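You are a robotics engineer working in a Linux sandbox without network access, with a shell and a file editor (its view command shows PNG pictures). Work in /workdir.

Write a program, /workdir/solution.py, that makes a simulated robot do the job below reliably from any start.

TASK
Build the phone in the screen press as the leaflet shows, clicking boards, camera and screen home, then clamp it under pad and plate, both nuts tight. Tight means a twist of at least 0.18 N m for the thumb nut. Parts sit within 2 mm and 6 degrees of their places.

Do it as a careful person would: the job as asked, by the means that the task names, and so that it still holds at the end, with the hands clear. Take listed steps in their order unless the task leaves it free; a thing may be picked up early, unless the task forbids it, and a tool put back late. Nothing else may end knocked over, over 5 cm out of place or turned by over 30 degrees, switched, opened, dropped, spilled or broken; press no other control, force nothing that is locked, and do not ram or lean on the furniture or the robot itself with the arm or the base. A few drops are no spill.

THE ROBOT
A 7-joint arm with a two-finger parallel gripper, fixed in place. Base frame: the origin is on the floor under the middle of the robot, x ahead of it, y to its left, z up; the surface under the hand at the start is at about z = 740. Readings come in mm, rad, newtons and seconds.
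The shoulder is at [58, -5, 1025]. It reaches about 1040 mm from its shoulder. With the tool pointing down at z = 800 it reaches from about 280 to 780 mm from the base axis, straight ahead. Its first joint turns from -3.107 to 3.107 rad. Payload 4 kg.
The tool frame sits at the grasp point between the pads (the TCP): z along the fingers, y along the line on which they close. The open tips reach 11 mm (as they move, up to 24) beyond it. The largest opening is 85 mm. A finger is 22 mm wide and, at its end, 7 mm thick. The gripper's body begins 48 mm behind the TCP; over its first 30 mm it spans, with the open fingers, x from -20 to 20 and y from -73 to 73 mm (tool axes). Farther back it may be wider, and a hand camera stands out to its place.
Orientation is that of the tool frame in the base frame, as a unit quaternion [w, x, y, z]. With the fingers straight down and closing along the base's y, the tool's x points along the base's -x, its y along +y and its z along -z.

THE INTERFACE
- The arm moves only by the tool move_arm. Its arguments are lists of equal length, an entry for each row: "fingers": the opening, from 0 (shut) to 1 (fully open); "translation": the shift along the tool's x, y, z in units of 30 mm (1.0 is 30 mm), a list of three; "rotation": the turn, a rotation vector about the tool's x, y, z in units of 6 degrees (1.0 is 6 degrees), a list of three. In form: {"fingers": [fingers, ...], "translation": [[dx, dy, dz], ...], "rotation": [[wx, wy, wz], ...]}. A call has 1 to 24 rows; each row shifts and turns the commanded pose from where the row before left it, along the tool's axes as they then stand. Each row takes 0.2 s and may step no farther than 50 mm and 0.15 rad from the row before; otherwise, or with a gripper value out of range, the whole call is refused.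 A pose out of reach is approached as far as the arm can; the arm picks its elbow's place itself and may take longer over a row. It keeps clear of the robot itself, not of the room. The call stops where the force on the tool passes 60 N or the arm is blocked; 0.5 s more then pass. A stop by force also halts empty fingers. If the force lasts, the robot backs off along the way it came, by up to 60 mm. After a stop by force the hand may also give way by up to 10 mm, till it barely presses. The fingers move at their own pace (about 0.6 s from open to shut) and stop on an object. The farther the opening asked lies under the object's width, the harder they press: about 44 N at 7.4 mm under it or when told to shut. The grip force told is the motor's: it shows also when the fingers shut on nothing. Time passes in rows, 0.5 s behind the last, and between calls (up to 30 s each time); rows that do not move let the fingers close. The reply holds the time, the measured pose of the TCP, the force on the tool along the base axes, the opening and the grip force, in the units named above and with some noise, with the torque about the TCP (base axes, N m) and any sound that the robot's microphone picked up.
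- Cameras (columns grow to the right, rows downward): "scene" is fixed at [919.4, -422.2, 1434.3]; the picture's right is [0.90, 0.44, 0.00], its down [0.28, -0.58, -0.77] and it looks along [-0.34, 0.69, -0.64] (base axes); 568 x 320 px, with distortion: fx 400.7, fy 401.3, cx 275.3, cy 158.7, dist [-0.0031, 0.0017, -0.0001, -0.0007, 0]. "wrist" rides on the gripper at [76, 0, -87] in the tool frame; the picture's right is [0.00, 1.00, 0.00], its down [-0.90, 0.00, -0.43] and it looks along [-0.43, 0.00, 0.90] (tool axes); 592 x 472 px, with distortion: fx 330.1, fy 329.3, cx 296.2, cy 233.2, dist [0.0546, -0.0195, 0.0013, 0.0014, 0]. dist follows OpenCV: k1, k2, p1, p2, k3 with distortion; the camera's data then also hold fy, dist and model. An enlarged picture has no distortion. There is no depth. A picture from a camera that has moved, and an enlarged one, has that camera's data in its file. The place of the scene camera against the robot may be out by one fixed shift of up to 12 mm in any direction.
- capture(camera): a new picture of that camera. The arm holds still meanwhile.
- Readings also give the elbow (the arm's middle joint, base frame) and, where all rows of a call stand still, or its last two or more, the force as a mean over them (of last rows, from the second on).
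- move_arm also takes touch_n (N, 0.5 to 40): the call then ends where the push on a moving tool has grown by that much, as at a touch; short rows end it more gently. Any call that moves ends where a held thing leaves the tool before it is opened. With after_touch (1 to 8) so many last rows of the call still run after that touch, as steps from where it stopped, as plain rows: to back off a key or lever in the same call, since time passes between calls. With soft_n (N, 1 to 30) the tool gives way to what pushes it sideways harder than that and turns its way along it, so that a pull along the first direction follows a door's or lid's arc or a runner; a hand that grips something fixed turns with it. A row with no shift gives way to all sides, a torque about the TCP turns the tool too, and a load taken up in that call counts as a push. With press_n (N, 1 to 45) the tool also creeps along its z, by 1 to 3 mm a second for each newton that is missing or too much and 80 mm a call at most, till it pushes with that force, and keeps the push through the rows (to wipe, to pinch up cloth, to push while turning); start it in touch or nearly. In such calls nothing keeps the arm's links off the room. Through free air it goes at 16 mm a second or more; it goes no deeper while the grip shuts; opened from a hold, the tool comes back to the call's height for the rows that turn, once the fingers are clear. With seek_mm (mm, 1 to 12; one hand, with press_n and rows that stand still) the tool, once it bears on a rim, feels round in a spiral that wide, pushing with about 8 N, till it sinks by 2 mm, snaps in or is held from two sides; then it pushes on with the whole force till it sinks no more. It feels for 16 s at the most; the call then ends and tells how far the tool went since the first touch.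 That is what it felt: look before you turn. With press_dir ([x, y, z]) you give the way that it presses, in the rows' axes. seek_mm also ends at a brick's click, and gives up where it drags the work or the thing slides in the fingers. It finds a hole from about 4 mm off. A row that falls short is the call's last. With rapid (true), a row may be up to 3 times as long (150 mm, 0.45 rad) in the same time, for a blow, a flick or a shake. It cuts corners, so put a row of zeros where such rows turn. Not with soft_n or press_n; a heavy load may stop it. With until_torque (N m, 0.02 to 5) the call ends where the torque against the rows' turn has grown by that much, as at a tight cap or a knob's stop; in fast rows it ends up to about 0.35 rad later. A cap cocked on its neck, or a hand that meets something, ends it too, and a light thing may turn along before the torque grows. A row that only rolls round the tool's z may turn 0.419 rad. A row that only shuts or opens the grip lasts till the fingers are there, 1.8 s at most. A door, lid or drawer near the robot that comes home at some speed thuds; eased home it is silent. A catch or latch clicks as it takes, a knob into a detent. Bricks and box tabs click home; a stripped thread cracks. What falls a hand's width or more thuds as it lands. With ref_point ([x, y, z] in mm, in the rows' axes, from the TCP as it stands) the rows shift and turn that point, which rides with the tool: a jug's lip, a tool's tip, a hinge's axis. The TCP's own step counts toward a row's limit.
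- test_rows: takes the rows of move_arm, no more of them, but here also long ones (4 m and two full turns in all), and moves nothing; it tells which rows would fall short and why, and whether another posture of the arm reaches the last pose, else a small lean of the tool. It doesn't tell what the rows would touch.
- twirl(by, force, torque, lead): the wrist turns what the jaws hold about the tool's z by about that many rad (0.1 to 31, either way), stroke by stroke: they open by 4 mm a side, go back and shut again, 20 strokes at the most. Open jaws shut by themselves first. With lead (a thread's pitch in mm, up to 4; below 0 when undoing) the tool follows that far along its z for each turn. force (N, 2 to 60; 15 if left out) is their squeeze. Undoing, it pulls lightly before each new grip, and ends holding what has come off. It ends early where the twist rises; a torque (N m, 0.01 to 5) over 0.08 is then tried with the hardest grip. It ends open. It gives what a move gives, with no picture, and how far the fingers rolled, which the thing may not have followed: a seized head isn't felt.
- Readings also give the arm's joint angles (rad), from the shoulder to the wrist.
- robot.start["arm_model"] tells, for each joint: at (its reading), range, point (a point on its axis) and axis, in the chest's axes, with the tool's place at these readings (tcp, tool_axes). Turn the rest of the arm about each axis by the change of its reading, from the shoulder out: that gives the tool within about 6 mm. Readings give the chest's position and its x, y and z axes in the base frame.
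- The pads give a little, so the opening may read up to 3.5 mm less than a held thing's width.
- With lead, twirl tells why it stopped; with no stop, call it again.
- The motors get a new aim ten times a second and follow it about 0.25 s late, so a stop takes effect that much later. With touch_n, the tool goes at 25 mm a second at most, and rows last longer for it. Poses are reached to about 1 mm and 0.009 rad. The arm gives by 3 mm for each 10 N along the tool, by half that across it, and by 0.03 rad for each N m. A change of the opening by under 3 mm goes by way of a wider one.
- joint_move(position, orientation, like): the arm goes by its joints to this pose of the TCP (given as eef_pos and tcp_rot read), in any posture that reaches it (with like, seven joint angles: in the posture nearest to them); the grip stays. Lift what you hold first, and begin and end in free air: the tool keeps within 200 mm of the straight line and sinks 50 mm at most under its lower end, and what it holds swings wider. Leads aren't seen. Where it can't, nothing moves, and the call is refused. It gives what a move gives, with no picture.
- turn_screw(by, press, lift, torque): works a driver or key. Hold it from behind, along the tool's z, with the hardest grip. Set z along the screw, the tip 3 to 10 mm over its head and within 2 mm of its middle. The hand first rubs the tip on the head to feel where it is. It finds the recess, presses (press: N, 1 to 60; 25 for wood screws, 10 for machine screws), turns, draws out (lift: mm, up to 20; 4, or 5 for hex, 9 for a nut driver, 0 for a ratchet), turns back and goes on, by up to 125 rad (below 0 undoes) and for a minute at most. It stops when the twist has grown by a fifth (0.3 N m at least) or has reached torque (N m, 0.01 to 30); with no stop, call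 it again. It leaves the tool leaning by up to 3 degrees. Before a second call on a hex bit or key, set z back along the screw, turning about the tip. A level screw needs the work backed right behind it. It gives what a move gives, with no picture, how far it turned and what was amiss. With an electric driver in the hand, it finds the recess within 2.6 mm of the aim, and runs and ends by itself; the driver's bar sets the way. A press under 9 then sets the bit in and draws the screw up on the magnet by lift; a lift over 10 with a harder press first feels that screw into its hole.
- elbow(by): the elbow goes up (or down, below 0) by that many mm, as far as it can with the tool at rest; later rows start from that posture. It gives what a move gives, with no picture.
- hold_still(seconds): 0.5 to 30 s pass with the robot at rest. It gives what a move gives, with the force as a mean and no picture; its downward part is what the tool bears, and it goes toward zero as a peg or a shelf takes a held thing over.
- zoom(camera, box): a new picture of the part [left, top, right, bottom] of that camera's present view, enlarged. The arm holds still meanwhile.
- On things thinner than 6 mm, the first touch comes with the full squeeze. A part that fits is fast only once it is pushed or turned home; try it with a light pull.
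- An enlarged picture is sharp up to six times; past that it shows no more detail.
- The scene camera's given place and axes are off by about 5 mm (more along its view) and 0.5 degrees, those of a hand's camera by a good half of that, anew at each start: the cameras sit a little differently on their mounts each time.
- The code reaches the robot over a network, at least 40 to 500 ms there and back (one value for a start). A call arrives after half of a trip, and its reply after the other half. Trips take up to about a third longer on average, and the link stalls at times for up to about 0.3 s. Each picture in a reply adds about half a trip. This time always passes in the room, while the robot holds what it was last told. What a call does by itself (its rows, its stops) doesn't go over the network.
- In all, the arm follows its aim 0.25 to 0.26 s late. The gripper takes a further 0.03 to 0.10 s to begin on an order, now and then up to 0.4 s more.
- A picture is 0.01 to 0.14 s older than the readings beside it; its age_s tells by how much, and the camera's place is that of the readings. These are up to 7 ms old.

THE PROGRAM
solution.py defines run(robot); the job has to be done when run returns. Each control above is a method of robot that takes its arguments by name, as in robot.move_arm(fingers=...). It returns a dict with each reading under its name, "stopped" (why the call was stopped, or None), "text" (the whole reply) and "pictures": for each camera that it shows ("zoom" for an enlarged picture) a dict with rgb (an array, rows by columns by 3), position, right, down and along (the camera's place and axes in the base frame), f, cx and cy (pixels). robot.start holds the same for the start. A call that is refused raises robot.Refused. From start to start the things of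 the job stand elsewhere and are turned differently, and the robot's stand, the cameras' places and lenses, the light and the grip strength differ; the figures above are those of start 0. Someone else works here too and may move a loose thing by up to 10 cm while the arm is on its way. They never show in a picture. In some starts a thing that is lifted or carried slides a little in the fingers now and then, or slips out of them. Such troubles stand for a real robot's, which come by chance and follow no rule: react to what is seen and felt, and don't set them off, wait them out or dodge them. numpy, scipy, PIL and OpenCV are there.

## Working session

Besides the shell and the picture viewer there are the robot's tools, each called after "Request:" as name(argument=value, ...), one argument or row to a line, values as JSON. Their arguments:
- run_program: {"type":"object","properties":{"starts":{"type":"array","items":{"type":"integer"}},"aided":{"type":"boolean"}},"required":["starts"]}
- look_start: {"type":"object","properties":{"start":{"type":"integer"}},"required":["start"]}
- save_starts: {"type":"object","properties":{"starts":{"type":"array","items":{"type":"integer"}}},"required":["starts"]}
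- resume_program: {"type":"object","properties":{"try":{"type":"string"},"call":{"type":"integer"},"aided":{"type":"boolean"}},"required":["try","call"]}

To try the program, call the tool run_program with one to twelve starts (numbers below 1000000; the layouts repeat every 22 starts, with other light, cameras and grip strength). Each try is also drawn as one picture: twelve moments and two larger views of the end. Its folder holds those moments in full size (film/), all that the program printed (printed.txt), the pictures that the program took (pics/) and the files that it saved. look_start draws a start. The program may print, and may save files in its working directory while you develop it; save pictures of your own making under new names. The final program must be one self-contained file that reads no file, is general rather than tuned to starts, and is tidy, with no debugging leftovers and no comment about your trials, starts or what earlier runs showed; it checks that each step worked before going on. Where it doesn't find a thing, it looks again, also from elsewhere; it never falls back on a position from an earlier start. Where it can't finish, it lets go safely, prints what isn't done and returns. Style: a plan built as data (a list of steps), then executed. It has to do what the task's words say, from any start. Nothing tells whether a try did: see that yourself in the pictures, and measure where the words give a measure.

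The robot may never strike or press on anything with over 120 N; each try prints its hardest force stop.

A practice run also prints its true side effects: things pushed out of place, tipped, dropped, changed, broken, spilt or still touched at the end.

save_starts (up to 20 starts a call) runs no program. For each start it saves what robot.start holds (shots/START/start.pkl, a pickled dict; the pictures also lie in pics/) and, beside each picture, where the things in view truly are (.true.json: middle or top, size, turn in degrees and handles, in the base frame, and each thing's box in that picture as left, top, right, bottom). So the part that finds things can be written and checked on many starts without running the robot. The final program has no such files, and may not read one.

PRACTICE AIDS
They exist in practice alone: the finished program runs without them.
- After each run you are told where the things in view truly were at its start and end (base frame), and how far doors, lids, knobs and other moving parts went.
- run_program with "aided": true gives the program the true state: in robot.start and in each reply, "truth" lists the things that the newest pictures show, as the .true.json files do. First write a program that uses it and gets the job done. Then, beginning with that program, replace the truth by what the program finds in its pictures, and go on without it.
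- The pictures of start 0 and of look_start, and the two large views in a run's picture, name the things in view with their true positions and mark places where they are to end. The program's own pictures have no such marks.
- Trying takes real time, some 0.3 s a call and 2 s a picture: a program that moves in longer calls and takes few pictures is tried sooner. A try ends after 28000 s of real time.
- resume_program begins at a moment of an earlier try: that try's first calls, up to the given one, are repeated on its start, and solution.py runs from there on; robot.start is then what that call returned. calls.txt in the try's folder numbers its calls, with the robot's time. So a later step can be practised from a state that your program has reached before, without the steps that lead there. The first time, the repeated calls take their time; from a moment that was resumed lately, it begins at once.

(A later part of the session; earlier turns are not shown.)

```bash
cd /workdir; cat src/40_vision.py
```

```text
# -------------------------------------------------------------------- vision

# Hue with its tolerance (degrees), then the ranges of saturation and value.
COLOURS = {
    "blue": (203, 14, (0.4, 9), (0.15, 9)),
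    "navy": (226, 14, (0.25, 9), (0.15, 9)),
    "lilac": (225, 25, (0.13, 0.6), (0.3, 9)),
    "green": (140, 32, (0.3, 9), (0.1, 9)),
    "mint": (135, 45, (0.09, 0.5), (0.3, 9)),
    "lime": (78, 14, (0.45, 9), (0.25, 9)),
    "yellow": (51, 11, (0.45, 9), (0.3, 9)),
    "straw": (45, 18, (0.15, 9), (0.3, 9)),
    "gold": (43, 13, (0.27, 9), (0.15, 9)),
    "brass": (95, 68, (0.2, 9), (0.07, 9)),
    "orange": (29, 11, (0.4, 9), (0.3, 9)),
    "peach": (32, 18, (0.22, 0.75), (0.3, 9)),
    "red": (0, 18, (0.35, 9), (0.2, 9)),
    "pink": (0, 25, (0.15, 0.6), (0.3, 9)),
    "black": (0, 180, (-9, 9), (-9, 0.3)),
    "slate": (0, 180, (-9, 0.48), (-9, 0.55)),
    "pale": (0, 180, (-9, 0.27), (0.33, 9)),
}
SHRINK = 4


def ramp(values, low, high, softness):
    return np.clip(0.5 + np.minimum(values - low, high - values) / softness, 0, 1)


def likeness(hsv, colour):
    hue, spread, saturations, values = COLOURS[colour]
    return (ramp(abs(wrap(hsv[..., 0] - hue)), -99, spread + (spread == 180) * 99, 10)
            * ramp(hsv[..., 1], *saturations, 0.12) * ramp(hsv[..., 2], *values, 0.16))


class View:
    """A picture with its camera, and with the parts of it that are hidden."""

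    def __init__(self, picture, mount=np.eye(4), gains=np.ones(3)):
        self.raw = picture["rgb"]
        self.focal = np.array([picture["f"], picture.get("fy", picture["f"])])
        self.centre = np.array([picture["cx"], picture["cy"]])
        self.distortion = np.array(picture.get("dist", np.zeros(5)), float)
        self.told = shift(*picture["position"])
        axes = np.array([picture["right"], picture["down"], picture["along"]]).T
        self.told[:3, :3] = Rotation.from_matrix(axes).as_matrix()
        self.open = np.ones(self.raw.shape[:2], np.float32)
        self.open[[0, -1]] = self.open[:, [0, -1]] = 0
        self.correct(mount, gains)

    def correct(self, mount, gains):
        """Allow for the way the camera sits on its mount and for its colour cast."""
        self.pose = self.told @ mount
        self.rgb = (self.raw * gains / 255).astype(np.float32)
        self.hsv = cv2.cvtColor(self.rgb, cv2.COLOR_RGB2HSV)
        self.maps = {}

    @property
    def eye(self):
        return self.pose[:3, 3]

    def project(self, points):
        local = (points - self.eye) @ self.pose[:3, :3]
        x, y = (local[..., k] / np.maximum(local[..., 2], 1.0) for k in (0, 1))
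        k1, k2, p1, p2, _ = self.distortion
        r2 = np.minimum(x * x + y * y, 2.0)
        radial = 1 + r2 * (k1 + r2 * k2)
        bent = np.stack([x * radial + 2 * p1 * x * y + p2 * (r2 + 2 * x * x),
                         y * radial + 2 * p2 * x * y + p1 * (r2 + 2 * y * y)], axis=-1)
        return bent * self.focal + self.centre

    def rays(self, pixels):
        bent = ((np.asarray(pixels, float) - self.centre) / self.focal).reshape(-1, 1, 2)
        straight = cv2.undistortPoints(bent, np.eye(3), self.distortion).reshape(-1, 2)
        return unit(np.c_[straight, np.ones(len(straight))] @ self.pose[:3, :3].T)

    def pixel_size(self, point):
        return float((point - self.eye) @ self.pose[:3, 2] / self.focal[0])

    def read(self, image, points):
        pixels = self.project(points).astype(np.float32)
        values = cv2.remap(image, pixels.reshape(len(pixels), -1, 2), None, cv2.INTER_LINEAR)
        return values.reshape(pixels.shape[:-1] + image.shape[2:])

    def colour(self, name):
        if name not in self.maps:
            self.maps[name] = likeness(self.hsv, name).astype(np.float32)
        return self.maps[name]

    def hide(self, pose, box, margin=0.8):
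        """Blank out a box that stands between the camera and the work."""
        points = carry(pose, corners(*((low - margin, high + margin) for low, high in box)))
        outline = cv2.convexHull(np.clip(self.project(points), -9e3, 9e3).round().astype(np.int32))
        cv2.fillConvexPoly(self.open, outline, 0.0)

    def without(self, things):
        """The same picture with those things blanked out."""
        other = copy.copy(self)
        other.open = self.open.copy()
        for thing in things:
            x, y, z = thing.model.size
            other.hide(thing.pose, ((-x / 2, x / 2), (-y / 2, y / 2), (z / 2, z)), 0.3)
        return other


def crossing(origins, rays):
    """The point nearest to all of the rays."""
    across = [np.eye(3) - np.outer(ray, ray) for ray in rays]
    return np.linalg.lstsq(sum(across), sum(a @ o for a, o in zip(across, origins)), rcond=None)[0]


def blend(agreements):
    return np.exp(np.mean([np.log(0.12 + 0.88 * value) for value in agreements], axis=0))


def colour_match(model, pose, view):
    """How well the picture has the model's colours where they belong."""
    if isinstance(model, Nut):
        return max(float(view.read(view.colour("brass"), carry(pose, circle(8, NUT_WAIST, 16))).mean()), 0.25)
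    agreements = []
    for name, wanted, points in model.colours:
        points = carry(pose, points)
        shown = view.read(view.open, points) > 0.9
        if shown.sum() > 2:
            share = view.read(view.colour(name), points)[shown].mean()
            agreements.append(share if wanted else 1 - share)
    return float(blend(agreements)) if agreements else 0.5


def scan(model, views, frame, reach, count, finest=1.0):
    """Level poses within `reach` of the frame whose colours suit the model, best first, with scores."""
    cell = max(finest, model.radius / 24)
    border = math.ceil(1.15 * (model.radius + 6) / cell) + 1
    nx, ny = np.ceil(np.broadcast_to(reach, 2) / cell).astype(int)
    xs, ys = np.meshgrid(*(np.arange(-n - border, n + border + 1) * cell for n in (nx, ny)))
    ground = carry(frame, np.dstack([xs, ys, np.full(xs.shape, model.size[2])]))
    period = 180 if model.symmetric else 360
    yaws = np.arange(0, 1 if isinstance(model, Nut) else period, np.clip(round(90 * cell / model.radius), 5, 15))
    yaws = wrap(yaws, period)
    scores, weights = np.zeros((len(yaws), 2 * ny + 1, 2 * nx + 1), np.float32), 0.02
    for view in views:
        shown = view.read(view.open, ground)
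        layers = [view.read(view.colour(name), ground) for name, _, _ in model.colours]
        layers = [cv2.blur(layer if wanted else 1 - layer, (2, 2), anchor=(0, 0)) * shown + 0.2 * (1 - shown)
                  for layer, (_, wanted, _) in zip(layers, model.colours)]
        weight = (cv2.blur(shown, (border, border)) * unit(view.eye - ground)[..., 2])[border:-border, border:-border] ** 4
        weights = weights + weight
        for score, yaw in zip(scores, yaws):
            agreements = []
            for layer, (_, _, points) in zip(layers, model.colours):
                cells = np.floor(carry(turn(Z, yaw), points)[:, :2] / cell).astype(int) + border
                agreements.append(sum(layer[j:j + 2 * ny + 1, i:i + 2 * nx + 1] for i, j in cells) / len(cells))
            parallax = np.ones((2 * int(5 / cell) + 1,) * 2) if len(views) > 1 else np.ones((1, 1))
            score += weight * cv2.blur(cv2.dilate(blend(agreements), parallax), parallax.shape)
    scores /= weights
    found = []
    apart = math.ceil(max(model.size[:2].min() / 2, 12 * (len(views) > 1)) / cell)
    for _ in range(count):
        k, j, i = np.unravel_index(scores.argmax(), scores.shape)
        found.append((float(scores[k, j, i]), frame @ level_pose(((i - nx) * cell, (j - ny) * cell, 0), yaws[k])))
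        alike = abs(wrap(yaws - yaws[k], period)) < (50 if len(views) == 1 else 360)
        scores[alike, max(j - apart, 0):j + apart + 1, max(i - apart, 0):i + apart + 1] = 0
    return found


def lengthwise(edges):
    return abs(edges["tangent"][:, 0]) > abs(edges["tangent"][:, 1])


def trace_edges(model, pose, view, window):
    """Find the model's edges in the picture, within `window` mm of where they are expected."""
    edges = model.edges_seen_from(carry(inverse(pose), view.eye), window)
    if not len(edges["point"]):
        return None
    points = carry(pose, edges["point"])
    tangents, normals = (edges[key] @ pose[:3, :3].T for key in ("tangent", "normal"))
    step = max(window / 9, 0.5 * view.pixel_size(place_of(pose)))
    across = np.arange(-math.ceil(window / step) - 2, math.ceil(window / step) + 3) * step
    along = edges["length"][:, None] * np.array([-0.3, 0, 0.3])
    grid = (points[:, None, None] + along[:, :, None, None] * tangents[:, None, None]
            + across[:, None] * normals[:, None, None])
    shown = view.read(view.open, grid)[:, :, 2:-2].min(axis=(1, 2)) > 0.9
    profile = view.read(view.rgb, grid).mean(axis=1) ** 0.7
    slope = profile[:, 2:] - profile[:, :-2]
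    strength = np.linalg.norm(slope, axis=2)
    strength[slope.sum(axis=2) * edges["contrast"][:, None] > 0] *= 0.15
    inner = across[1:-1]
    peaks = (strength[:, 1:-1] >= strength[:, :-2]) & (strength[:, 1:-1] >= strength[:, 2:])
    liking = np.sqrt(strength[:, 1:-1]) * np.exp(-0.5 * (inner[1:-1] / (0.75 * max(window, step))) ** 2) * peaks
    best, row = liking.argmax(axis=1) + 1, np.arange(len(points))
    low, peak, high = (strength[row, best + k] for k in (-1, 0, 1))
    offset = inner[best] + step * np.clip(0.5 * (low - high) / np.minimum(low - 2 * peak + high, -1e-6), -0.5, 0.5)
    planes = unit(np.cross(points + offset[:, None] * normals - view.eye, tangents))
    traced = dict(point=points, plane=planes, miss=((points - view.eye) * planes).sum(axis=1),
                  weight=np.clip((peak * (liking.max(axis=1) > 0) - 0.012) / 0.05, 0, 1), lengthwise=lengthwise(edges))
    return {key: value[shown] for key, value in traced.items()} if shown.any() else None


def trace_all(model, pose, views, window):
    traces = [traced for view in views if (traced := trace_edges(model, pose, view, window))]
    return {key: np.concatenate([one[key] for one in traces]) for key in traces[0]} if traces else None


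def quality_of(model, pose, views, tolerance):
    """From 0 to 1: how well the pictures bear out the model's colours and its edges, lengthwise and across."""
    traced = trace_all(model, pose, views, 3 * tolerance)
    if not traced:
        return 0.0
    hits = traced["weight"] * np.exp(-(traced["miss"] / tolerance) ** 2)
    shares = [hits[traced["lengthwise"] == way].sum() / max((traced["lengthwise"] == way).sum(),
                                                            0.2 * (lengthwise(model.edges) == way).sum() * len(views))
              for way in (True, False)]
    sharpness = 2 * shares[0] * shares[1] / max(sum(shares), 1e-6)
    return float(sharpness * math.sqrt(max(colour_match(model, pose, view) for view in views)))


def motion_rows(traced, pivot):
    return np.c_[traced["plane"], np.cross(traced["point"] - pivot, traced["plane"])]


def robust_step(rows, misses, weights, scale, stiffness, pull):
    """A least-squares step that gives little weight to outliers."""
    step = np.zeros(rows.shape[1])
    for _ in range(4):
        trust = weights / (1 + ((misses + rows @ step) / scale) ** 2) ** 2 / scale ** 2
        normal = (rows * trust[:, None]).T @ rows + np.diag(stiffness)
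        step = -np.linalg.solve(normal, rows.T @ (trust * misses) + stiffness * pull)
    return step


def fit(model, start, views, window=3.0, z_slack=5.0, tilt_slack=8.0):
    """Move the model until its edges lie on those in the pictures; gives pose and quality."""
    stiffness = 4 / np.array([5, 5, z_slack, math.radians(tilt_slack), math.radians(tilt_slack), 0.2]) ** 2
    finest = max(0.55, 1.6 * min(view.pixel_size(place_of(start)) for view in views))
    pose = start
    for size in np.r_[window, np.geomspace(max(window, finest), finest, 6), finest]:
        traced = trace_all(model, pose, views, size)
        if not traced:
            return start, 0.0
        pose = nudged(pose, robust_step(motion_rows(traced, place_of(pose)), traced["miss"], traced["weight"],
                                        size * 0.55, stiffness, difference(start, pose)))
    return pose, quality_of(model, pose, views, 0.6 * finest)


def best_of(results):
    return max(results, key=lambda result: result[1])


def calibrate(model, pose, views):
    """Find how the camera really sits on its mount, from views of a level thing of known height."""
    marks = model.edges["point"][::6]
    sightings = [view.project(carry(locate(model, [view], pose, 22)[0], marks)) for view in views]

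    def misses(guess):
        for view in views:
            view.pose = view.told @ shift(*guess[3:6]) @ spin(guess[6:] / 200)
        points = carry(pose @ level_pose((*guess[:2], 0), guess[2]), marks)
        return np.ravel([view.project(points) - seen for view, seen in zip(views, sightings)])

    best = least_squares(misses, np.zeros(9), loss="soft_l1").x
    pose, mount = pose @ level_pose((*best[:2], 0), best[2]), shift(*best[3:6]) @ spin(best[6:] / 200)
    stiffness = 1 / np.array([99, 99, 1e-3, 1e-5, 1e-5, 9, 9, 9, 9, 0.1, 0.1, 0.1]) ** 2
    for size in (3, 2, 1.5, 1.2, 1, 1, 1):
        rows, traces = [], []
        for view in views:
            view.pose = view.told @ mount
            if traced := trace_edges(model, pose, view, size):
                of_camera = motion_rows(traced, view.eye).reshape(-1, 3) @ view.pose[:3, :3]
                rows.append(np.c_[motion_rows(traced, place_of(pose)), -of_camera.reshape(-1, 6)])
                traces.append(traced)
        step = robust_step(np.vstack(rows), *(np.concatenate([t[key] for t in traces]) for key in ("miss", "weight")),
                           size * 0.5, stiffness, np.zeros(12))
        pose, mount = nudged(pose, step[:6]), mount @ shift(*step[6:9]) @ spin(step[9:])
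    return pose, mount


def sightings(model, views, frame, reach):
    """Scored poses, parallel to the frame, that the colours in the pictures suggest."""
    found = [scan(model, [view], frame, reach, 2) for view in views]
    paired = []
    for choice in itertools.product(*found):
        first = choice[0][1]
        if all(abs(wrap(angle_between(first, pose), 180 if model.symmetric else 360)) < 25 for _, pose in choice):
            tops = [carry(pose, Z * model.size[2]) for _, pose in choice]
            top = crossing([view.eye for view in views], [unit(top - view.eye) for top, view in zip(tops, views)])
            if len(views) > 1 and abs(top[2] - tops[0][2]) < 45:
                paired.append((np.mean([score for score, _ in choice]) + 0.05, shift(*(top - tops[0])) @ first))
    return paired + [one[0] for one in found]


def search_window(model):
    return float(np.clip(model.radius / 7, 2.0, 5.0))


def locate(model, views, guess, reach):
    """The best pose of a more or less level thing within `reach` of the guess, with its quality."""
    if isinstance(model, Nut):
        return locate_nut(model, views, guess, reach)
    starts = [guess] + [pose for _, pose in sightings(model, views, level_pose(place_of(guess), yaw_of(guess)), reach)]
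    pose, quality = best_of(fit(model, start, views, search_window(model), 20, 20) for start in starts)
    sight = np.mean([view.eye for view in views], axis=0) - place_of(pose)
    rises = (0, 4, -4, 8, -8) if quality < 0.65 else ()
    starts = [pose] + [level_pose(place_of(pose) + sight * rise / sight[2], yaw_of(pose)) for rise in rises]
    return best_of([(pose, quality)] + [fit(model, start, views, 0.6 * search_window(model), 20, 20) for start in starts])


def credit(model, pose, views, support):
    """From 0 to 1: whether all the model's colours show; a plain one also has to rest on the support."""
    shares = []
    for name, wanted, points in model.colours:
        points = carry(pose, points)
        shown = [(view, view.read(view.open, points) > 0.9) for view in views]
        seen = [view.read(view.colour(name), points)[part].mean() for view, part in shown if part.mean() > 0.3]
        if wanted and (seen or support):
            shares.append(max(seen, default=0.0))
    if not shares or tilt_of(pose) > (62 if model.size[1] > model.size[2] else 35):
        return 0.0
    if support is None:
        return float(np.clip((sorted(shares)[len(shares) // 5] - 0.1) / 0.4, 0.02, 1))
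    gap = support.clearance(carry(pose, model.hull(4)), -1)
    return float(np.clip((min(shares) - 0.45) / 0.35, 0.02, 1) * np.clip(min(gap + 4, 8 - gap) / 2, 0.02, 1))


SLANTS = [turn(Z, heading) @ turn(Y, tilt) @ turn(Z, -heading)
          for tilt, step in ((0, 360), (25, 60), (45, 40)) for heading in range(0, 360, step)]


def rummage(model, views, guess, reach, support=None):
    """A slower search, for a thing that may lie aslant or among clutter; gives pose and quality."""
    dice, results = np.random.default_rng(0), []

    def consider(start, window):
        pose, quality = fit(model, start, views, window, 20, 20)
        twins = [k for k, (other, _) in enumerate(results)
                 if np.linalg.norm(place_of(other) - place_of(pose)) < 1.5 and angle_between(other, pose) < 4]
        results.append(best_of([(pose, quality * credit(model, pose, views, support))]
                               + [results.pop(k) for k in twins[::-1]]))
        results.sort(key=lambda result: -result[1])

    def jostled(pose):
        sight = unit(views[dice.integers(len(views))].eye - place_of(pose))
        steps = [np.r_[sight * dice.normal(0, 5), 0, 0, 0],
                 np.r_[dice.normal(0, 2 + model.radius / 20, 2), 0, 0, 0, dice.normal(0, 0.1)],
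                 np.r_[0, 0, 0, dice.normal(0, 0.2, 2), 0]]
        return nudged(pose, dice.permutation(steps)[:dice.integers(1, 3)].sum(axis=0))

    window, frame = search_window(model), level_pose(place_of(guess), yaw_of(guess))
    consider(guess, window)
    for slants, rounds, enough in ((SLANTS[:1], 40, 0.62), (SLANTS, 80, 0)):
        seen = [one for slant in slants for one in sightings(model, views, frame @ slant, reach)]
        for _, start in sorted(seen, key=lambda one: -one[0])[:30]:
            consider(start, window)
        for _ in range(rounds):
            if results[0][1] < 0.8:
                consider(jostled(results[int(dice.exponential(1.5)) % len(results)][0]), window * dice.uniform(0.5, 1.2))
        if results[0][1] > enough:
            break
    return results[0]


def shows_marks(model, pose, views):
    """Whether the lines across a part's face show, which its back lacks."""
    traced = trace_all(Model(model.size, model.faces[1:]), pose, views, 1.0)
    hits = (traced["weight"] * np.exp(-(traced["miss"] / 0.4) ** 2))[~traced["lengthwise"]] if traced else ()
    return len(hits) > 0 and np.mean(hits) > 0.2


def shadow(nut, pose, view):
    """The outline that a nut would have in the shrunken picture."""
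    mask = np.zeros(view.open[::SHRINK, ::SHRINK].shape, np.uint8)
    for drum in nut.drums():
        pixels = np.clip(view.project(carry(pose, drum)) / SHRINK, -999, 999)
        cv2.fillConvexPoly(mask, cv2.convexHull((pixels * 8).astype(np.int32)), 1, shift=3)
    return mask.astype(np.float32)


def brass_patch(view, point, reach):
    """The patch of brass in the shrunken picture that is nearest to the point, or None."""
    brass = cv2.blur(view.colour("brass") * view.open, (SHRINK, SHRINK))[::SHRINK, ::SHRINK] > 0.5
    count, labels, stats, middles = cv2.connectedComponentsWithStats(
        cv2.morphologyEx(brass.astype(np.uint8), cv2.MORPH_OPEN, np.ones((3, 3))))
    pixel = SHRINK * view.pixel_size(point)
    away = np.linalg.norm(middles - view.project(point) / SHRINK, axis=1) * pixel
    fitting = [k for k in range(1, count) if stats[k, 4] * pixel ** 2 > 150 and away[k] < reach + 12]
    return (labels == min(fitting, key=away.__getitem__)).astype(np.float32) if fitting else None


def match_nut(nut, views, patches, height):
    """Try the nut's outline every way up on the patches, then fit its edges; one patch alone leaves the height open."""
    def middle_of(masks):
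        moments = [cv2.moments(mask) for mask in masks]
        rays = [view.rays(SHRINK * np.array([m["m10"], m["m01"]]) / max(m["m00"], 1))[0] for view, m in zip(patches, moments)]
        return crossing(eyes, rays) if len(rays) > 1 else eyes[0] + rays[0] * (height - eyes[0][2]) / rays[0][2]

    def overlap(pose):
        masks = [(shadow(nut, pose, view) * view.open[::SHRINK, ::SHRINK], patch) for view, patch in patches.items()]
        return max(float(np.mean([(mask * patch).sum() / np.maximum(mask, patch).sum() for mask, patch in masks])), 0.01)

    def placed(tilt, heading):
        pose = shift(*middle) @ turn(Z, heading) @ turn(Y, tilt) @ shift(z=-10)
        return shift(*(middle - middle_of([shadow(nut, pose, view) for view in patches]))) @ pose

    eyes = [view.eye for view in patches]
    middle = middle_of(patches.values())
    leaning = [placed(tilt, heading) for tilt in (25, 50, 70, 90, 125) for heading in range(0, 360, 15)]
    starts = [shift(*(rise * unit(eyes[0] - middle))) @ start for rise in (range(-24, 25, 6) if len(eyes) == 1 else [0])
              for start in [placed(0, 0), placed(180, 0)] + sorted(leaning, key=overlap)[-5:]]
    results = [fit(nut, fit(nut, start, views, 2.5, 5, 25)[0], views, 1.2, 5, 25) for start in starts]
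    pose, quality = true_way_up(nut, views, *max(results, key=lambda result: result[1] * overlap(result[0])))
    return level_pose(place_of(pose), heading_of(pose[:3, 2])) @ turn(Y, tilt_of(pose)), quality * overlap(pose) ** 0.5


def true_way_up(nut, views, pose, quality):
    """From above, the head of a nut looks the same both ways up, so go by whether the rim of its collar shows."""
    if 40 < tilt_of(pose) < 140:
        return pose, quality
    twin = fit(nut, pose @ shift(z=NUT_WAIST) @ FLIP @ shift(z=-NUT_WAIST), views, 1.2, 5, 25)
    upright, inverted = sorted([(pose, quality), twin], key=lambda result: tilt_of(result[0]))
    traced = trace_all(nut, inverted[0], views, 1.2)
    if not traced:
        return pose, quality
    x, y, z = carry(inverse(inverted[0]), traced["point"]).T
    hits = (traced["weight"] * np.exp(-(traced["miss"] / 0.5) ** 2))[(z < 1) & (np.hypot(x, y) > 6)]
    note('     collar', hits.sum() / (len(hits) + 1), upright[1], inverted[1])
    return inverted if hits.sum() > 0.35 * (len(hits) + 1) else upright


def locate_nut(nut, views, guess, reach):
    """Go by the brass in all pictures together, else in each alone, since glare may take its colour in one."""
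    patches = {view: patch for view in views if (patch := brass_patch(view, nut.middle(guess), reach)) is not None}
    best = guess, 0.0
    for chosen in [patches] * (len(patches) > 1) + [{view: patch} for view, patch in patches.items()]:
        if best[1] < 0.45:
            pose, quality = match_nut(nut, views, chosen, nut.middle(guess)[2])
            best = best_of([best, (pose, quality * (1 if len(chosen) > 1 else 0.85))])
    return best


def white_balance(views):
    """Gains that make the bench's greys grey."""
    pixels = np.vstack([view.raw[::4, ::4].reshape(-1, 3) for view in views]).astype(float)
    low, high = pixels.min(axis=1), pixels.max(axis=1)
    greys = pixels[(low > 60) & (high < 245) & (low > 0.62 * high)]
    return 1 / np.median(greys / greys.mean(axis=1, keepdims=True), axis=0) if len(greys) > 200 else np.ones(3)


def textured_points(first, second):
    """Points of print that both pictures show."""
    sift, features = cv2.SIFT_create(contrastThreshold=0.025), []
    for view in (first, second):
        grey = (np.clip(view.rgb.mean(axis=2), 0, 1) * 255).astype(np.uint8)
        keys, descriptors = sift.detectAndCompute(grey, (view.open > 0.9).astype(np.uint8))
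        if len(keys) < 2:
            return np.zeros((0, 3))
        features.append((view.rays([key.pt for key in keys]), descriptors))
    points = []
    for best, next_best in cv2.BFMatcher().knnMatch(features[0][1], features[1][1], k=2):
        rays = features[0][0][best.queryIdx], features[1][0][best.trainIdx]
        point = crossing([first.eye, second.eye], rays)
        if best.distance < 0.8 * next_best.distance and np.linalg.norm(np.cross(point - first.eye, rays[0])) < 2:
            points.append(point)
    return np.reshape(points, (-1, 3))


def leaning_sheet(points, table):
    """The leaflet as a box of the relief, wide enough for wherever its edges may be, or None."""
    dice, members = np.random.default_rng(0), np.zeros(0)
    for _ in range(300 if len(points) > 15 else 0):
        a, b, c = dice.choice(points, 3, replace=False)
        normal = unit(np.cross(b - a, c - a))
        near = points[abs((points - a) @ normal) < 5]
        if 0.15 < abs(normal[2]) < 0.8 and len(near) > len(members):
            members = near
    if len(members) < 15:
        return None
    normal = np.linalg.svd(members - members.mean(axis=0))[2][2]
    normal *= np.sign(normal[2])
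    frame = level_pose(members.mean(axis=0), heading_of(normal) + 90) @ spin(X * math.acos(normal[2]))
    left, right = np.percentile(carry(inverse(frame), members)[:, 0], (1, 99))
    width, length = LEAFLET
    foot = (table - frame[2, 3]) / frame[2, 1]
    half_width = max(width - (right - left) / 2, width / 2)
    return frame @ shift((left + right) / 2, foot + length / 2, 4), (half_width, length / 2 + 8)
```

```bash
cd /workdir; cat src/50_bench.py src/60_finder.py
```

```text
# --------------------------------------------------------------------- bench

NOMINAL_TABLE = 740.0
PRESS_ON_BOARD = shift(0, 40, BOARD_THICKNESS)
EASY_REACH = 720.0


@dataclass(eq=False)
class Thing:
    """A thing as last seen.

    `model` is the side of it that is up. `grounded`: it lies level on something
    whose height is known. `fitted`: it is in its place. `doubted`: it was missed
    when the hand came for it. `tumbled`: it may have turned over. `missed_at`:
    where it was seen but could not be picked up. `put_at`: where it has been put
    aside.
    """
    name: str
    model: Model
    pose: np.ndarray = None
    grounded: bool = False
    fitted: bool = False
    doubted: bool = False
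    tumbled: bool = False
    missed_at: tuple = ()
    put_at: tuple = ()

    @property
    def middle(self):
        return self.model.middle(self.pose)

    @property
    def sides(self):
        """The sides that may be up, its face first."""
        return [MODELS[self.name.rstrip(" 12")], *OTHER_SIDES.get(self.name, ())]

    @property
    def face_up(self):
        return self.model is self.sides[0]

    @property
    def face_down(self):
        return self.model in self.sides[1:2]


class Bench:
    """Where everything was last seen."""

    def __init__(self, names):
        self.things = {name: Thing(name, MODELS[name.rstrip(" 12")]) for name in ("press", *names)}
        self.press = self.things["press"]
        self.press.fitted = True
        self.board = self.leaflet = None

    def known(self, *without):
        return [thing for thing in self.things.values() if thing.pose is not None and thing not in without]

    def relief(self, *without):
        boxes = [MODELS["board"].top(self.board), self.leaflet]
        boxes += [(self.board @ shift(x, y, BOARD_THICKNESS + height), half) for (x, y), half, height in BLOCKS.values()]
        if self.press not in without:
            boxes += [top_box(self.press.pose, xs, ys, BRACKET_TOP) for xs, ys in BRACKETS]
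            boxes += [(self.press.pose @ shift(side * STUD_X, 0, STUD_TOP), (4, 4)) for side in (1, -1)]
        return Relief(self.board[2, 3], boxes + [box for thing in self.known(*without) for box in thing.model.tops(thing.pose)])

    def higher(self, thing, pose):
        """The things that would hide parts of it, if it lay there."""
        return [other for other in self.known(thing) if other.middle[2] > thing.model.middle(pose)[2] + 1]

    def lying_on(self, thing):
        top = Relief(-math.inf, [thing.model.top(thing.pose)])
        return [other for other in self.known(thing)
                if -4.5 < top.clearance(carry(other.pose, other.model.hull(4)), -0.5) < 8]

    def pile_on(self, thing):
        """The loose things that lie on it or on one another there, the topmost first."""
        pile = [thing]
        for lower in pile:
            pile += [other for other in self.lying_on(lower) if not other.fitted and other not in pile]
        return pile[:0:-1]

    def near(self, thing, margin):
        """The loose things that come that near to it as seen from above, the nearest first."""
        outline = Relief(-math.inf, [thing.model.top(thing.pose)])
        others = [other for other in self.known(thing) if not other.fitted
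                  and outline.clearance(carry(other.pose, other.model.hull(4)), margin) < math.inf]
        return sorted(others, key=lambda other: np.linalg.norm(other.middle - thing.middle))

    def free_spots(self, thing):
        """Level poses on the board with room for the thing, the roomy and handy ones first."""
        cell = 4.0
        xs, ys = (np.arange(-half, half + 1, cell) for half in MODELS["board"].size[:2] / 2)
        grid = carry(self.board, corners(xs, ys, [BOARD_THICKNESS]))
        taken = abs(self.relief(thing).heights(grid, cell / 2) - grid[:, 2]) > 0.5
        spots = []
        for yaw, border, penalty in [(yaw, *room) for yaw in (0, 90) for room in ((38, 0), (24, 60), (13, 220), (4, 500))]:
            size = (thing.model.size[:2] + 2 * border)[::-1 if yaw == 0 else 1]
            blocked = cv2.dilate(taken.reshape(len(xs), -1).astype(np.uint8),
                                 np.ones(tuple(np.ceil(size[::-1] / cell).astype(int) | 1), np.uint8),
                                 borderType=cv2.BORDER_CONSTANT, borderValue=1)
            for point in grid[blocked.ravel() == 0]:
                far = max(np.linalg.norm(flat(point)) - EASY_REACH, 0)
                tried = sum(np.linalg.norm(point - place) < 30 for place in thing.put_at)
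                spots.append((penalty + np.linalg.norm(point - thing.middle) + 6 * far + 200 * tried, yaw, point))
        chosen = []
        for _, yaw, point in sorted(spots, key=lambda spot: spot[0]):
            if len(chosen) < 24 and all(yaw != other or np.linalg.norm(point - place) > 25 for other, place in chosen):
                chosen.append((yaw, point))
        return [level_pose(point, yaw_of(self.board) + yaw) for yaw, point in chosen]


class Eyes:
    """Aims the hand camera and takes its pictures."""

    def __init__(self, robot, arm, bench):
        self.robot, self.arm, self.bench = robot, arm, bench
        self.lens = View(robot.start["pictures"]["wrist"])
        self.camera = inverse(arm.pose) @ self.lens.told
        self.frame = np.array(self.lens.rgb.shape[1::-1])
        self.mount = np.eye(4)
        self.gains = np.ones(3)

    def pixels(self, tool, points):
        self.lens.pose = tool @ self.camera @ self.mount
        return self.lens.project(np.asarray(points, float))

    def snap(self, points=None):
        """A picture, enlarged so that it just holds the points."""
        if points is None:
            reply = self.robot.capture(camera="wrist")
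        else:
            pixels = np.clip(self.pixels(self.arm.pose, points), 0, self.frame)
            half = self.frame / 2 * np.clip((np.ptp(pixels, axis=0) / self.frame).max(), 1 / 5, 0.95)
            middle = np.clip((pixels.min(axis=0) + pixels.max(axis=0)) / 2, half, self.frame - half)
            box = np.r_[middle - half, middle + half].astype(int).tolist()
            reply = self.robot.zoom(camera="wrist", box=box)
        view = View(reply["pictures"]["wrist" if points is None else "zoom"], self.mount, self.gains)
        self.arm.pose = view.told @ inverse(self.camera)
        self.arm.listen(reply)
        for box in finger_boxes(self.arm.gap) + [PALM]:
            view.hide(self.arm.pose, box, 0.4)
        return view

    def tool_for(self, eye, yaw, lean):
        tool = pointing_down(yaw) @ turn(Y, lean)
        return shift(*(eye - carry(tool, place_of(self.camera)))) @ tool

    def overview(self, eye, point):
        """A picture from high above all things, from as near to that place as the arm gets."""
        for pull in range(0, 330, 30):
            nearer = eye - pull * unit(flat(eye))
            sight = unit(point - nearer)
            lean = math.degrees(math.acos(self.camera[2, 2]) - math.acos(-sight[2]))
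            tool = self.tool_for(nearer, heading_of(sight), lean)
            if self.arm.reaches(tool, 0):
                break
        self.arm.travel(tool, Relief(NOMINAL_TABLE + LEAFLET[1] - 30, []))
        return self.snap()

    def vantages(self, point, radius, prefer):
        """Two tool poses that show a disc from its left and right, turned as nearly like `prefer` as may be."""
        radius, options = min(radius, 156), []
        for lean, ahead in itertools.product((0, 15, 30, 45, -15), (0.3, 0.0, -0.2, 0.55)):
            offsets = max(2.3 * radius, 170) * np.array([(ahead, 0.36, -1), (ahead, -0.36, -1)])
            tool = self.tool_for(carry(FLIP, offsets[0]), 0, lean)
            middle, *rim = self.pixels(tool, [(0, 0, 0), *circle(radius, 0, 12)])[:, 1] / self.frame[1]
            cost = 2 * abs(lean) + 90 * (0.3 - ahead) + 999 * (ahead > 0.3) + 600 * max(-min(rim), 0)
            options += [(cost + angle_between(pointing_down(yaw) @ turn(Y, lean), prefer), yaw, lean, offsets)
                        for yaw in yaw_of(prefer @ FLIP) + np.arange(0, 360, 15) if 0.18 < middle < 0.56]
        relief = self.bench.relief()
        hand, margins = hand_points(self.arm.gap)
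        for _, yaw, lean, offsets in sorted(options, key=lambda option: option[0]):
            eyes = point + carry(pointing_down(yaw), offsets)
            poses = [self.tool_for(eye, yaw, lean) for eye in eyes]
            sights = np.vstack([np.linspace(point + Z * 12, eye, 30)[6:] for eye in eyes])
            if (all(self.arm.reaches(pose, 10) for pose in poses)
                    and all(relief.clearance(carry(pose, hand), margins + 8) > 10 for pose in poses)
                    and relief.clearance(sights) > 0):
                return sorted(poses, key=lambda pose: np.linalg.norm(place_of(pose) - place_of(self.arm.aim)))
        raise Trouble("there is no place from which to look")

    def look(self, point, radius, aside=0.0):
        """Two enlarged pictures of a disc round the point; `aside` turns the camera from its usual heading."""
        if self.arm.opening < FULL_GAP:
            self.arm.open_clear(self.bench.relief())
        prefer = pointing_down(yaw_of(self.bench.board) - 90 + aside)
        views = []
        for pose in self.vantages(point, radius, prefer):
            self.arm.travel(pose, self.bench.relief())
            views.append(self.snap(point + circle(radius, 0, 12)))
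        return views


# ------------------------------------------------------------------- finding

# Where the camera stands and what it looks at, in the job board's frame. The last two show the leaflet.
SURVEY = [((-430, 0, 450), (-230, 0, 0)), ((-170, 0, 450), (30, 0, 0)), ((90, -20, 450), (290, 0, 0)),
          ((-80, 0, 450), (-280, 0, 0)), ((330, -40, 450), (130, 0, 0)),
          ((280, -110, 450), (-20, 240, 100)), ((170, -110, 450), (-20, 240, 100))]
SEARCH_AREA = (470, 270)
SURE, FAIR, CLEAR = 0.3, 0.45, 0.6
UNSEEN = (None, 0.0, None, None)


def facing_away(pose):
    """The level pose of the press or board that has its y away from the robot."""
    return level_pose(place_of(pose), yaw_of(pose) + 180 * (pose[:3, 1] @ flat(place_of(pose)) < 0))


def fit_level(model, pose, views, window):
    return fit(model, pose, views, window, 0.01, 0.01)


class Finder:
    """Finds things and keeps the bench up to date."""

    def __init__(self, robot, arm, bench, eyes):
        self.robot, self.arm, self.bench, self.eyes = robot, arm, bench, eyes

    def press_sightings(self):
        """Where the press seems to be: in the scene picture, then in pictures from above."""
        frames = [turn(Z, heading) @ shift(z=NOMINAL_TABLE) for heading in (20, 60, -20, -60, 100, -100)]
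        from_above = (self.eyes.overview(*carry(frame, [(560, 130, 460), (560, -80, 0)])) for frame in frames)
        for view in itertools.chain([View(self.robot.capture(camera="scene")["pictures"]["scene"])], from_above):
            score, pose = scan(MODELS["press"], [view], shift(400, 0, NOMINAL_TABLE + BOARD_THICKNESS), 650, 1)[0]
            if score > 0.55:
                yield facing_away(pose)

    def survey(self):
        """Find press, job board and leaflet; gives pictures of the whole bench."""
        bench, eyes = self.bench, self.eyes
        self.arm.set_gap(FULL_GAP)
        for guess in self.press_sightings():
            views = [eyes.overview(*carry(guess @ inverse(PRESS_ON_BOARD), station)) for station in SURVEY]
            eyes.gains = white_balance(views)
            for view in views:
                view.correct(eyes.mount, eyes.gains)
            pose, quality = best_of(locate(MODELS["press"], [views[1], views[k]], guess, 45) for k in (4, 6))
            note('press', desc(pose), 'q', quality, 'gains', eyes.gains)
            if quality > SURE:
                break
        else:
            raise Trouble("the press is nowhere to be seen")
        bench.press.pose = facing_away(pose)
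        bench.board = bench.press.pose @ inverse(PRESS_ON_BOARD)
        points = textured_points(*views[-2:])
        points = points[(points[:, 2] > pose[2, 3] + 25) & (np.linalg.norm(points - place_of(pose), axis=1) < 600)]
        anywhere_behind = bench.board @ shift(0, 160, 0) @ turn(X, 60) @ shift(y=LEAFLET[1] / 2), (330, LEAFLET[1] / 2)
        bench.leaflet = leaning_sheet(points, bench.board[2, 3]) or anywhere_behind
        note('leaflet', desc(inverse(bench.board) @ bench.leaflet[0]), bench.leaflet[1])
        return views[:-2]

    def feel_press(self):
        """The height of the press's top, by touch."""
        arm, press = self.arm, self.bench.press
        arm.set_gap(0)
        heights = []
        for x in (-25, 25):
            start = 18 if not heights else heights[0] - press.pose[2, 3] - PRESS_TOP + 6
            tool = press.pose @ shift(x, 0, PRESS_TOP + start + tip_depth(0)) @ pointing_down(-90)
            arm.travel(tool, self.bench.relief(), headroom=-10 if heights else 14)
            rest_force = arm.rest_force()
            if not arm.touch_down(36):
                raise Trouble("the press is not where it was seen")
            arm.bear(3, rest_force)
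            heights.append(arm.tip()[2])
            arm.back_off(6)
        arm.rise(50)
        note('touch', np.array(heights))
        return np.mean(heights) if np.ptp(heights) < 1.5 else min(heights)

    def get_bearings(self):
        """Survey the bench, calibrate the hand camera on the press and look at every thing."""
        bench, eyes, press = self.bench, self.eyes, self.bench.press
        survey = self.survey()
        views = [view for aside in (-90, 0, 90) for view in eyes.look(carry(press.pose, Z * PRESS_TOP), 100, aside)]
        press.pose[2, 3] = self.feel_press() - PRESS_TOP
        press.pose, eyes.mount = calibrate(press.model, press.pose, views)
        quality = fit_level(press.model, press.pose, views, 1)[1]
        note('press', desc(press.pose), 'q', quality, 'mount', place_of(eyes.mount), np.degrees(rotation_vector(eyes.mount)))
        if quality < 1.6 * SURE:
            eyes.mount = np.eye(4)
            raise Trouble("the hand camera could not be calibrated")
        for view in survey:
            view.correct(eyes.mount, eyes.gains)
        board = press.pose @ inverse(PRESS_ON_BOARD)
        starts = [(board, 4)] + [(pose, 14) for _, pose in scan(MODELS["board"], survey, board, 120, 2)]
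        board, quality = best_of(fit_level(MODELS["board"], pose, survey, window) for pose, window in starts)
        bench.board = facing_away(board)
        note('board', desc(inverse(press.pose) @ bench.board), 'q', quality)
        missing = [thing for thing in bench.things.values()
                   if thing is not press and not self.adopt(thing, self.follow_up(thing, self.first_guesses(thing, survey)))]
        for thing in missing:
            self.search(thing)

    def first_guesses(self, thing, survey):
        """What looks like the thing in the survey; for one too small for that, its block on the job board."""
        board, guesses = self.bench.board, []
        if thing.model.radius > 16:
            guesses += [pose for _, pose in scan(thing.model, survey, board @ shift(z=8), SEARCH_AREA, 6, 2.0)]
        if thing.name in BLOCKS:
            (x, y), _, height = BLOCKS[thing.name]
            guesses.insert(min(len(guesses), 2), board @ shift(x, y, BOARD_THICKNESS + height))
        return guesses

    def follow_up(self, thing, guesses):
        """Sightings from a close look at one guess after the other."""
        for guess in guesses:
            under_leaflet = Relief(0, [self.bench.leaflet]).heights(place_of(guess)[None])[0] > guess[2, 3] + 15
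            if not under_leaflet and not self.taken(thing, guess):
                yield self.observe(thing, guess, 18)

    def taken(self, thing, pose):
        """Whether another thing is known to be just there."""
        return any(np.linalg.norm(other.middle - thing.model.middle(pose)) < 14
                   for other in self.bench.known(thing) if other.model is thing.model)

    def identify(self, thing, views, guess, reach):
        """How the thing lies in those pictures: pose, quality and the side that is up."""
        face, *others = thing.sides
        pose, quality = locate(face, views, guess, reach)
        if isinstance(face, Nut):
            return pose, quality, face
        quality *= np.interp(credit(face, pose, views, None), (0, 1), (0 if thing.tumbled else 0.5, 1))
        if quality < CLEAR:
            pose, quality = best_of([(pose, quality), rummage(face, views, pose if quality > SURE else guess, reach)])
        if not (thing.tumbled and others):
            return pose, quality, face
        results = [(pose, quality * shows_marks(face, pose, views), face)]
        for side in others if results[0][1] < CLEAR else ():
            pose, quality = rummage(side, views, guess, reach, self.bench.relief(thing))
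            results.append((pose, 1.1 * quality ** 2, side))
        return best_of(results)

    def observe(self, thing, guess, reach, aside=0.0):
        """A sighting from a close look: pose, quality, the side that is up and the pictures."""
        radius = thing.sides[0].radius
        try:
            views = self.eyes.look(thing.model.middle(guess), radius + reach + 2, aside)
        except Trouble:
            return UNSEEN
        results = [(*self.identify(thing, views, guess, reach), views)]
        cover = [other for other in self.bench.higher(thing, results[0][0] if results[0][1] > SURE else guess)
                 if np.linalg.norm(other.middle - place_of(guess)) < radius + other.model.radius]
        if cover:
            views = [view.without(cover) for view in views]
            results.append((*self.identify(thing, views, guess, reach), views))
        pose, quality, side, views = best_of(results)
        note('  look', thing.name, 'q', quality, against_truth(replace(thing, model=side), pose), 'side' * thing.sides.index(side))
        if quality > SURE and np.linalg.norm(side.middle(pose) - thing.model.middle(guess)) > reach > 12:
            return self.observe(thing, pose, 12, aside)
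        if thing.tumbled:
            quality *= 0.6 ** sum(np.linalg.norm(side.middle(pose) - place) < 6 for place in thing.missed_at)
        return UNSEEN if self.taken(thing, pose) else (pose, quality, side, views)

    def adopt(self, thing, sightings):
        """Take the best sighting for true, as soon as it convinces; tells whether one was good enough.

        A thing whose two ends look alike is taken to have turned as little as may be.
        """
        best = UNSEEN
        for count, sighting in enumerate(sightings):
            best = best_of([best, sighting])
            if best[1] > max(SURE, CLEAR - count / 60 if thing.tumbled or thing.doubted else FAIR - count / 12):
                break
        pose, quality, side, views = best
        if quality > SURE:
            before = self.bench.board if thing.pose is None else thing.pose
            if side.symmetric and pose[:3, 0] @ before[:3, 0] < 0:
                pose = pose @ turn(Z, 180)
            thing.model, thing.pose, thing.grounded = side, pose, False
            thing.tumbled &= not thing.face_up or quality < CLEAR
            self.ground(thing, views)
        return quality > SURE

    def ground(self, thing, views):
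        """Set the pose level on what is under the thing, if the pictures agree."""
        level = level_pose(place_of(thing.pose), yaw_of(thing.pose))
        under = self.bench.relief(thing, *self.bench.higher(thing, thing.pose))
        heights = under.heights(carry(level, thing.model.hull(5) * 0.7))
        heights = np.unique(heights[abs(heights - level[2, 3]) < 6].round(2))
        if tilt_of(thing.pose) < 12 and 0 < len(heights) < 5:
            pose, level_quality = best_of(fit_level(thing.model, shift(z=z - level[2, 3]) @ level, views, 1.5)
                                          for z in heights)
            note('       level q', level_quality, 'dz', pose[2, 3] - level[2, 3], 'tilt', tilt_of(thing.pose), against_truth(thing, pose))
            quality = fit(thing.model, thing.pose, views, 1.0)[1]
            close = tilt_of(thing.pose) < 4 and abs(pose[2, 3] - level[2, 3]) < 1.6
            if level_quality > (0.5 if close else 0.85) * quality:
                thing.pose, thing.grounded = pose, True

    def comb(self, thing, point):
        """Sightings from a search of the surroundings of a point."""
        try:
            views = self.eyes.look(point, 120 + thing.model.radius)
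        except Trouble:
            return
        relief = self.bench.relief(thing)
        results = []
        for model, height in itertools.product(thing.sides[:1 + thing.tumbled], (8, BOARD_THICKNESS + PRESS_TOP + 4)):
            frame = level_pose((*point[:2], self.bench.board[2, 3] + height), yaw_of(self.bench.board))
            for score, guess in scan(model, views, frame, 125, 8, 1.5):
                if abs(relief.heights(place_of(guess)[None], 8)[0] - guess[2, 3]) < 22:
                    pose, quality = (guess, 1.0) if isinstance(model, Nut) else locate(model, views, guess, 10)
                    plain = model is not thing.sides[0]
                    results.append((quality * score * (0.3 + 0.4 * credit(model, pose, views, relief) if plain else 1), pose))
        note('  comb', thing.name, [(round(q, 2), place_of(p).round()) for q, p in sorted(results, key=lambda r: -r[0])[:4]])
        yield from self.follow_up(thing, [pose for _, pose in sorted(results, key=lambda result: -result[0])[:4]])

    def search(self, thing):
        """Look where the thing was last seen, then round there, then all over the bench; tells whether it was found."""
        board = self.bench.board
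        places = [carry(board, (x, y, BOARD_THICKNESS)) for x in (-360, -180, 0, 180, 360) for y in (-110, 90)]
        close = ()
        if (last := thing.pose) is not None:
            close = (self.observe(thing, last, *look) for look in ((10 if thing.grounded else 25, 0), (25, 70)))
            places = [place_of(last)] + sorted(places, key=lambda place: np.linalg.norm(place - place_of(last)))
        return self.adopt(thing, itertools.chain(close, *(self.comb(thing, place) for place in places)))

    def find(self, thing):
        if not self.search(thing):
            thing.tumbled, thing.missed_at = True, ()
            raise Trouble(f"the {thing.name} is nowhere to be seen")

    def review(self):
        """Measure the press and the housing anew; gives pictures of them."""
        bench, press = self.bench, self.bench.press
        before, inside = press.pose, [thing for thing in bench.known(press) if thing.fitted]
        for aside in (0, 60, 0):
            views = self.eyes.look(carry(press.pose, Z * PRESS_TOP), 80, aside)
            pose, quality = fit_level(press.model, press.pose, [view.without(inside) for view in views], 4)
            note('  review press q', quality, difference(press.pose, pose) * (1, 1, 1, 57, 57, 57))
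            if quality > 0.8 * SURE:
                break
            if aside:
                self.find(press)
                press.pose = facing_away(shift(z=before[2, 3] - press.pose[2, 3]) @ press.pose)
        else:
            raise Trouble("the press cannot be made out")
        press.pose = pose
        for thing in inside:
            thing.pose = pose @ inverse(before) @ thing.pose
        return views
```

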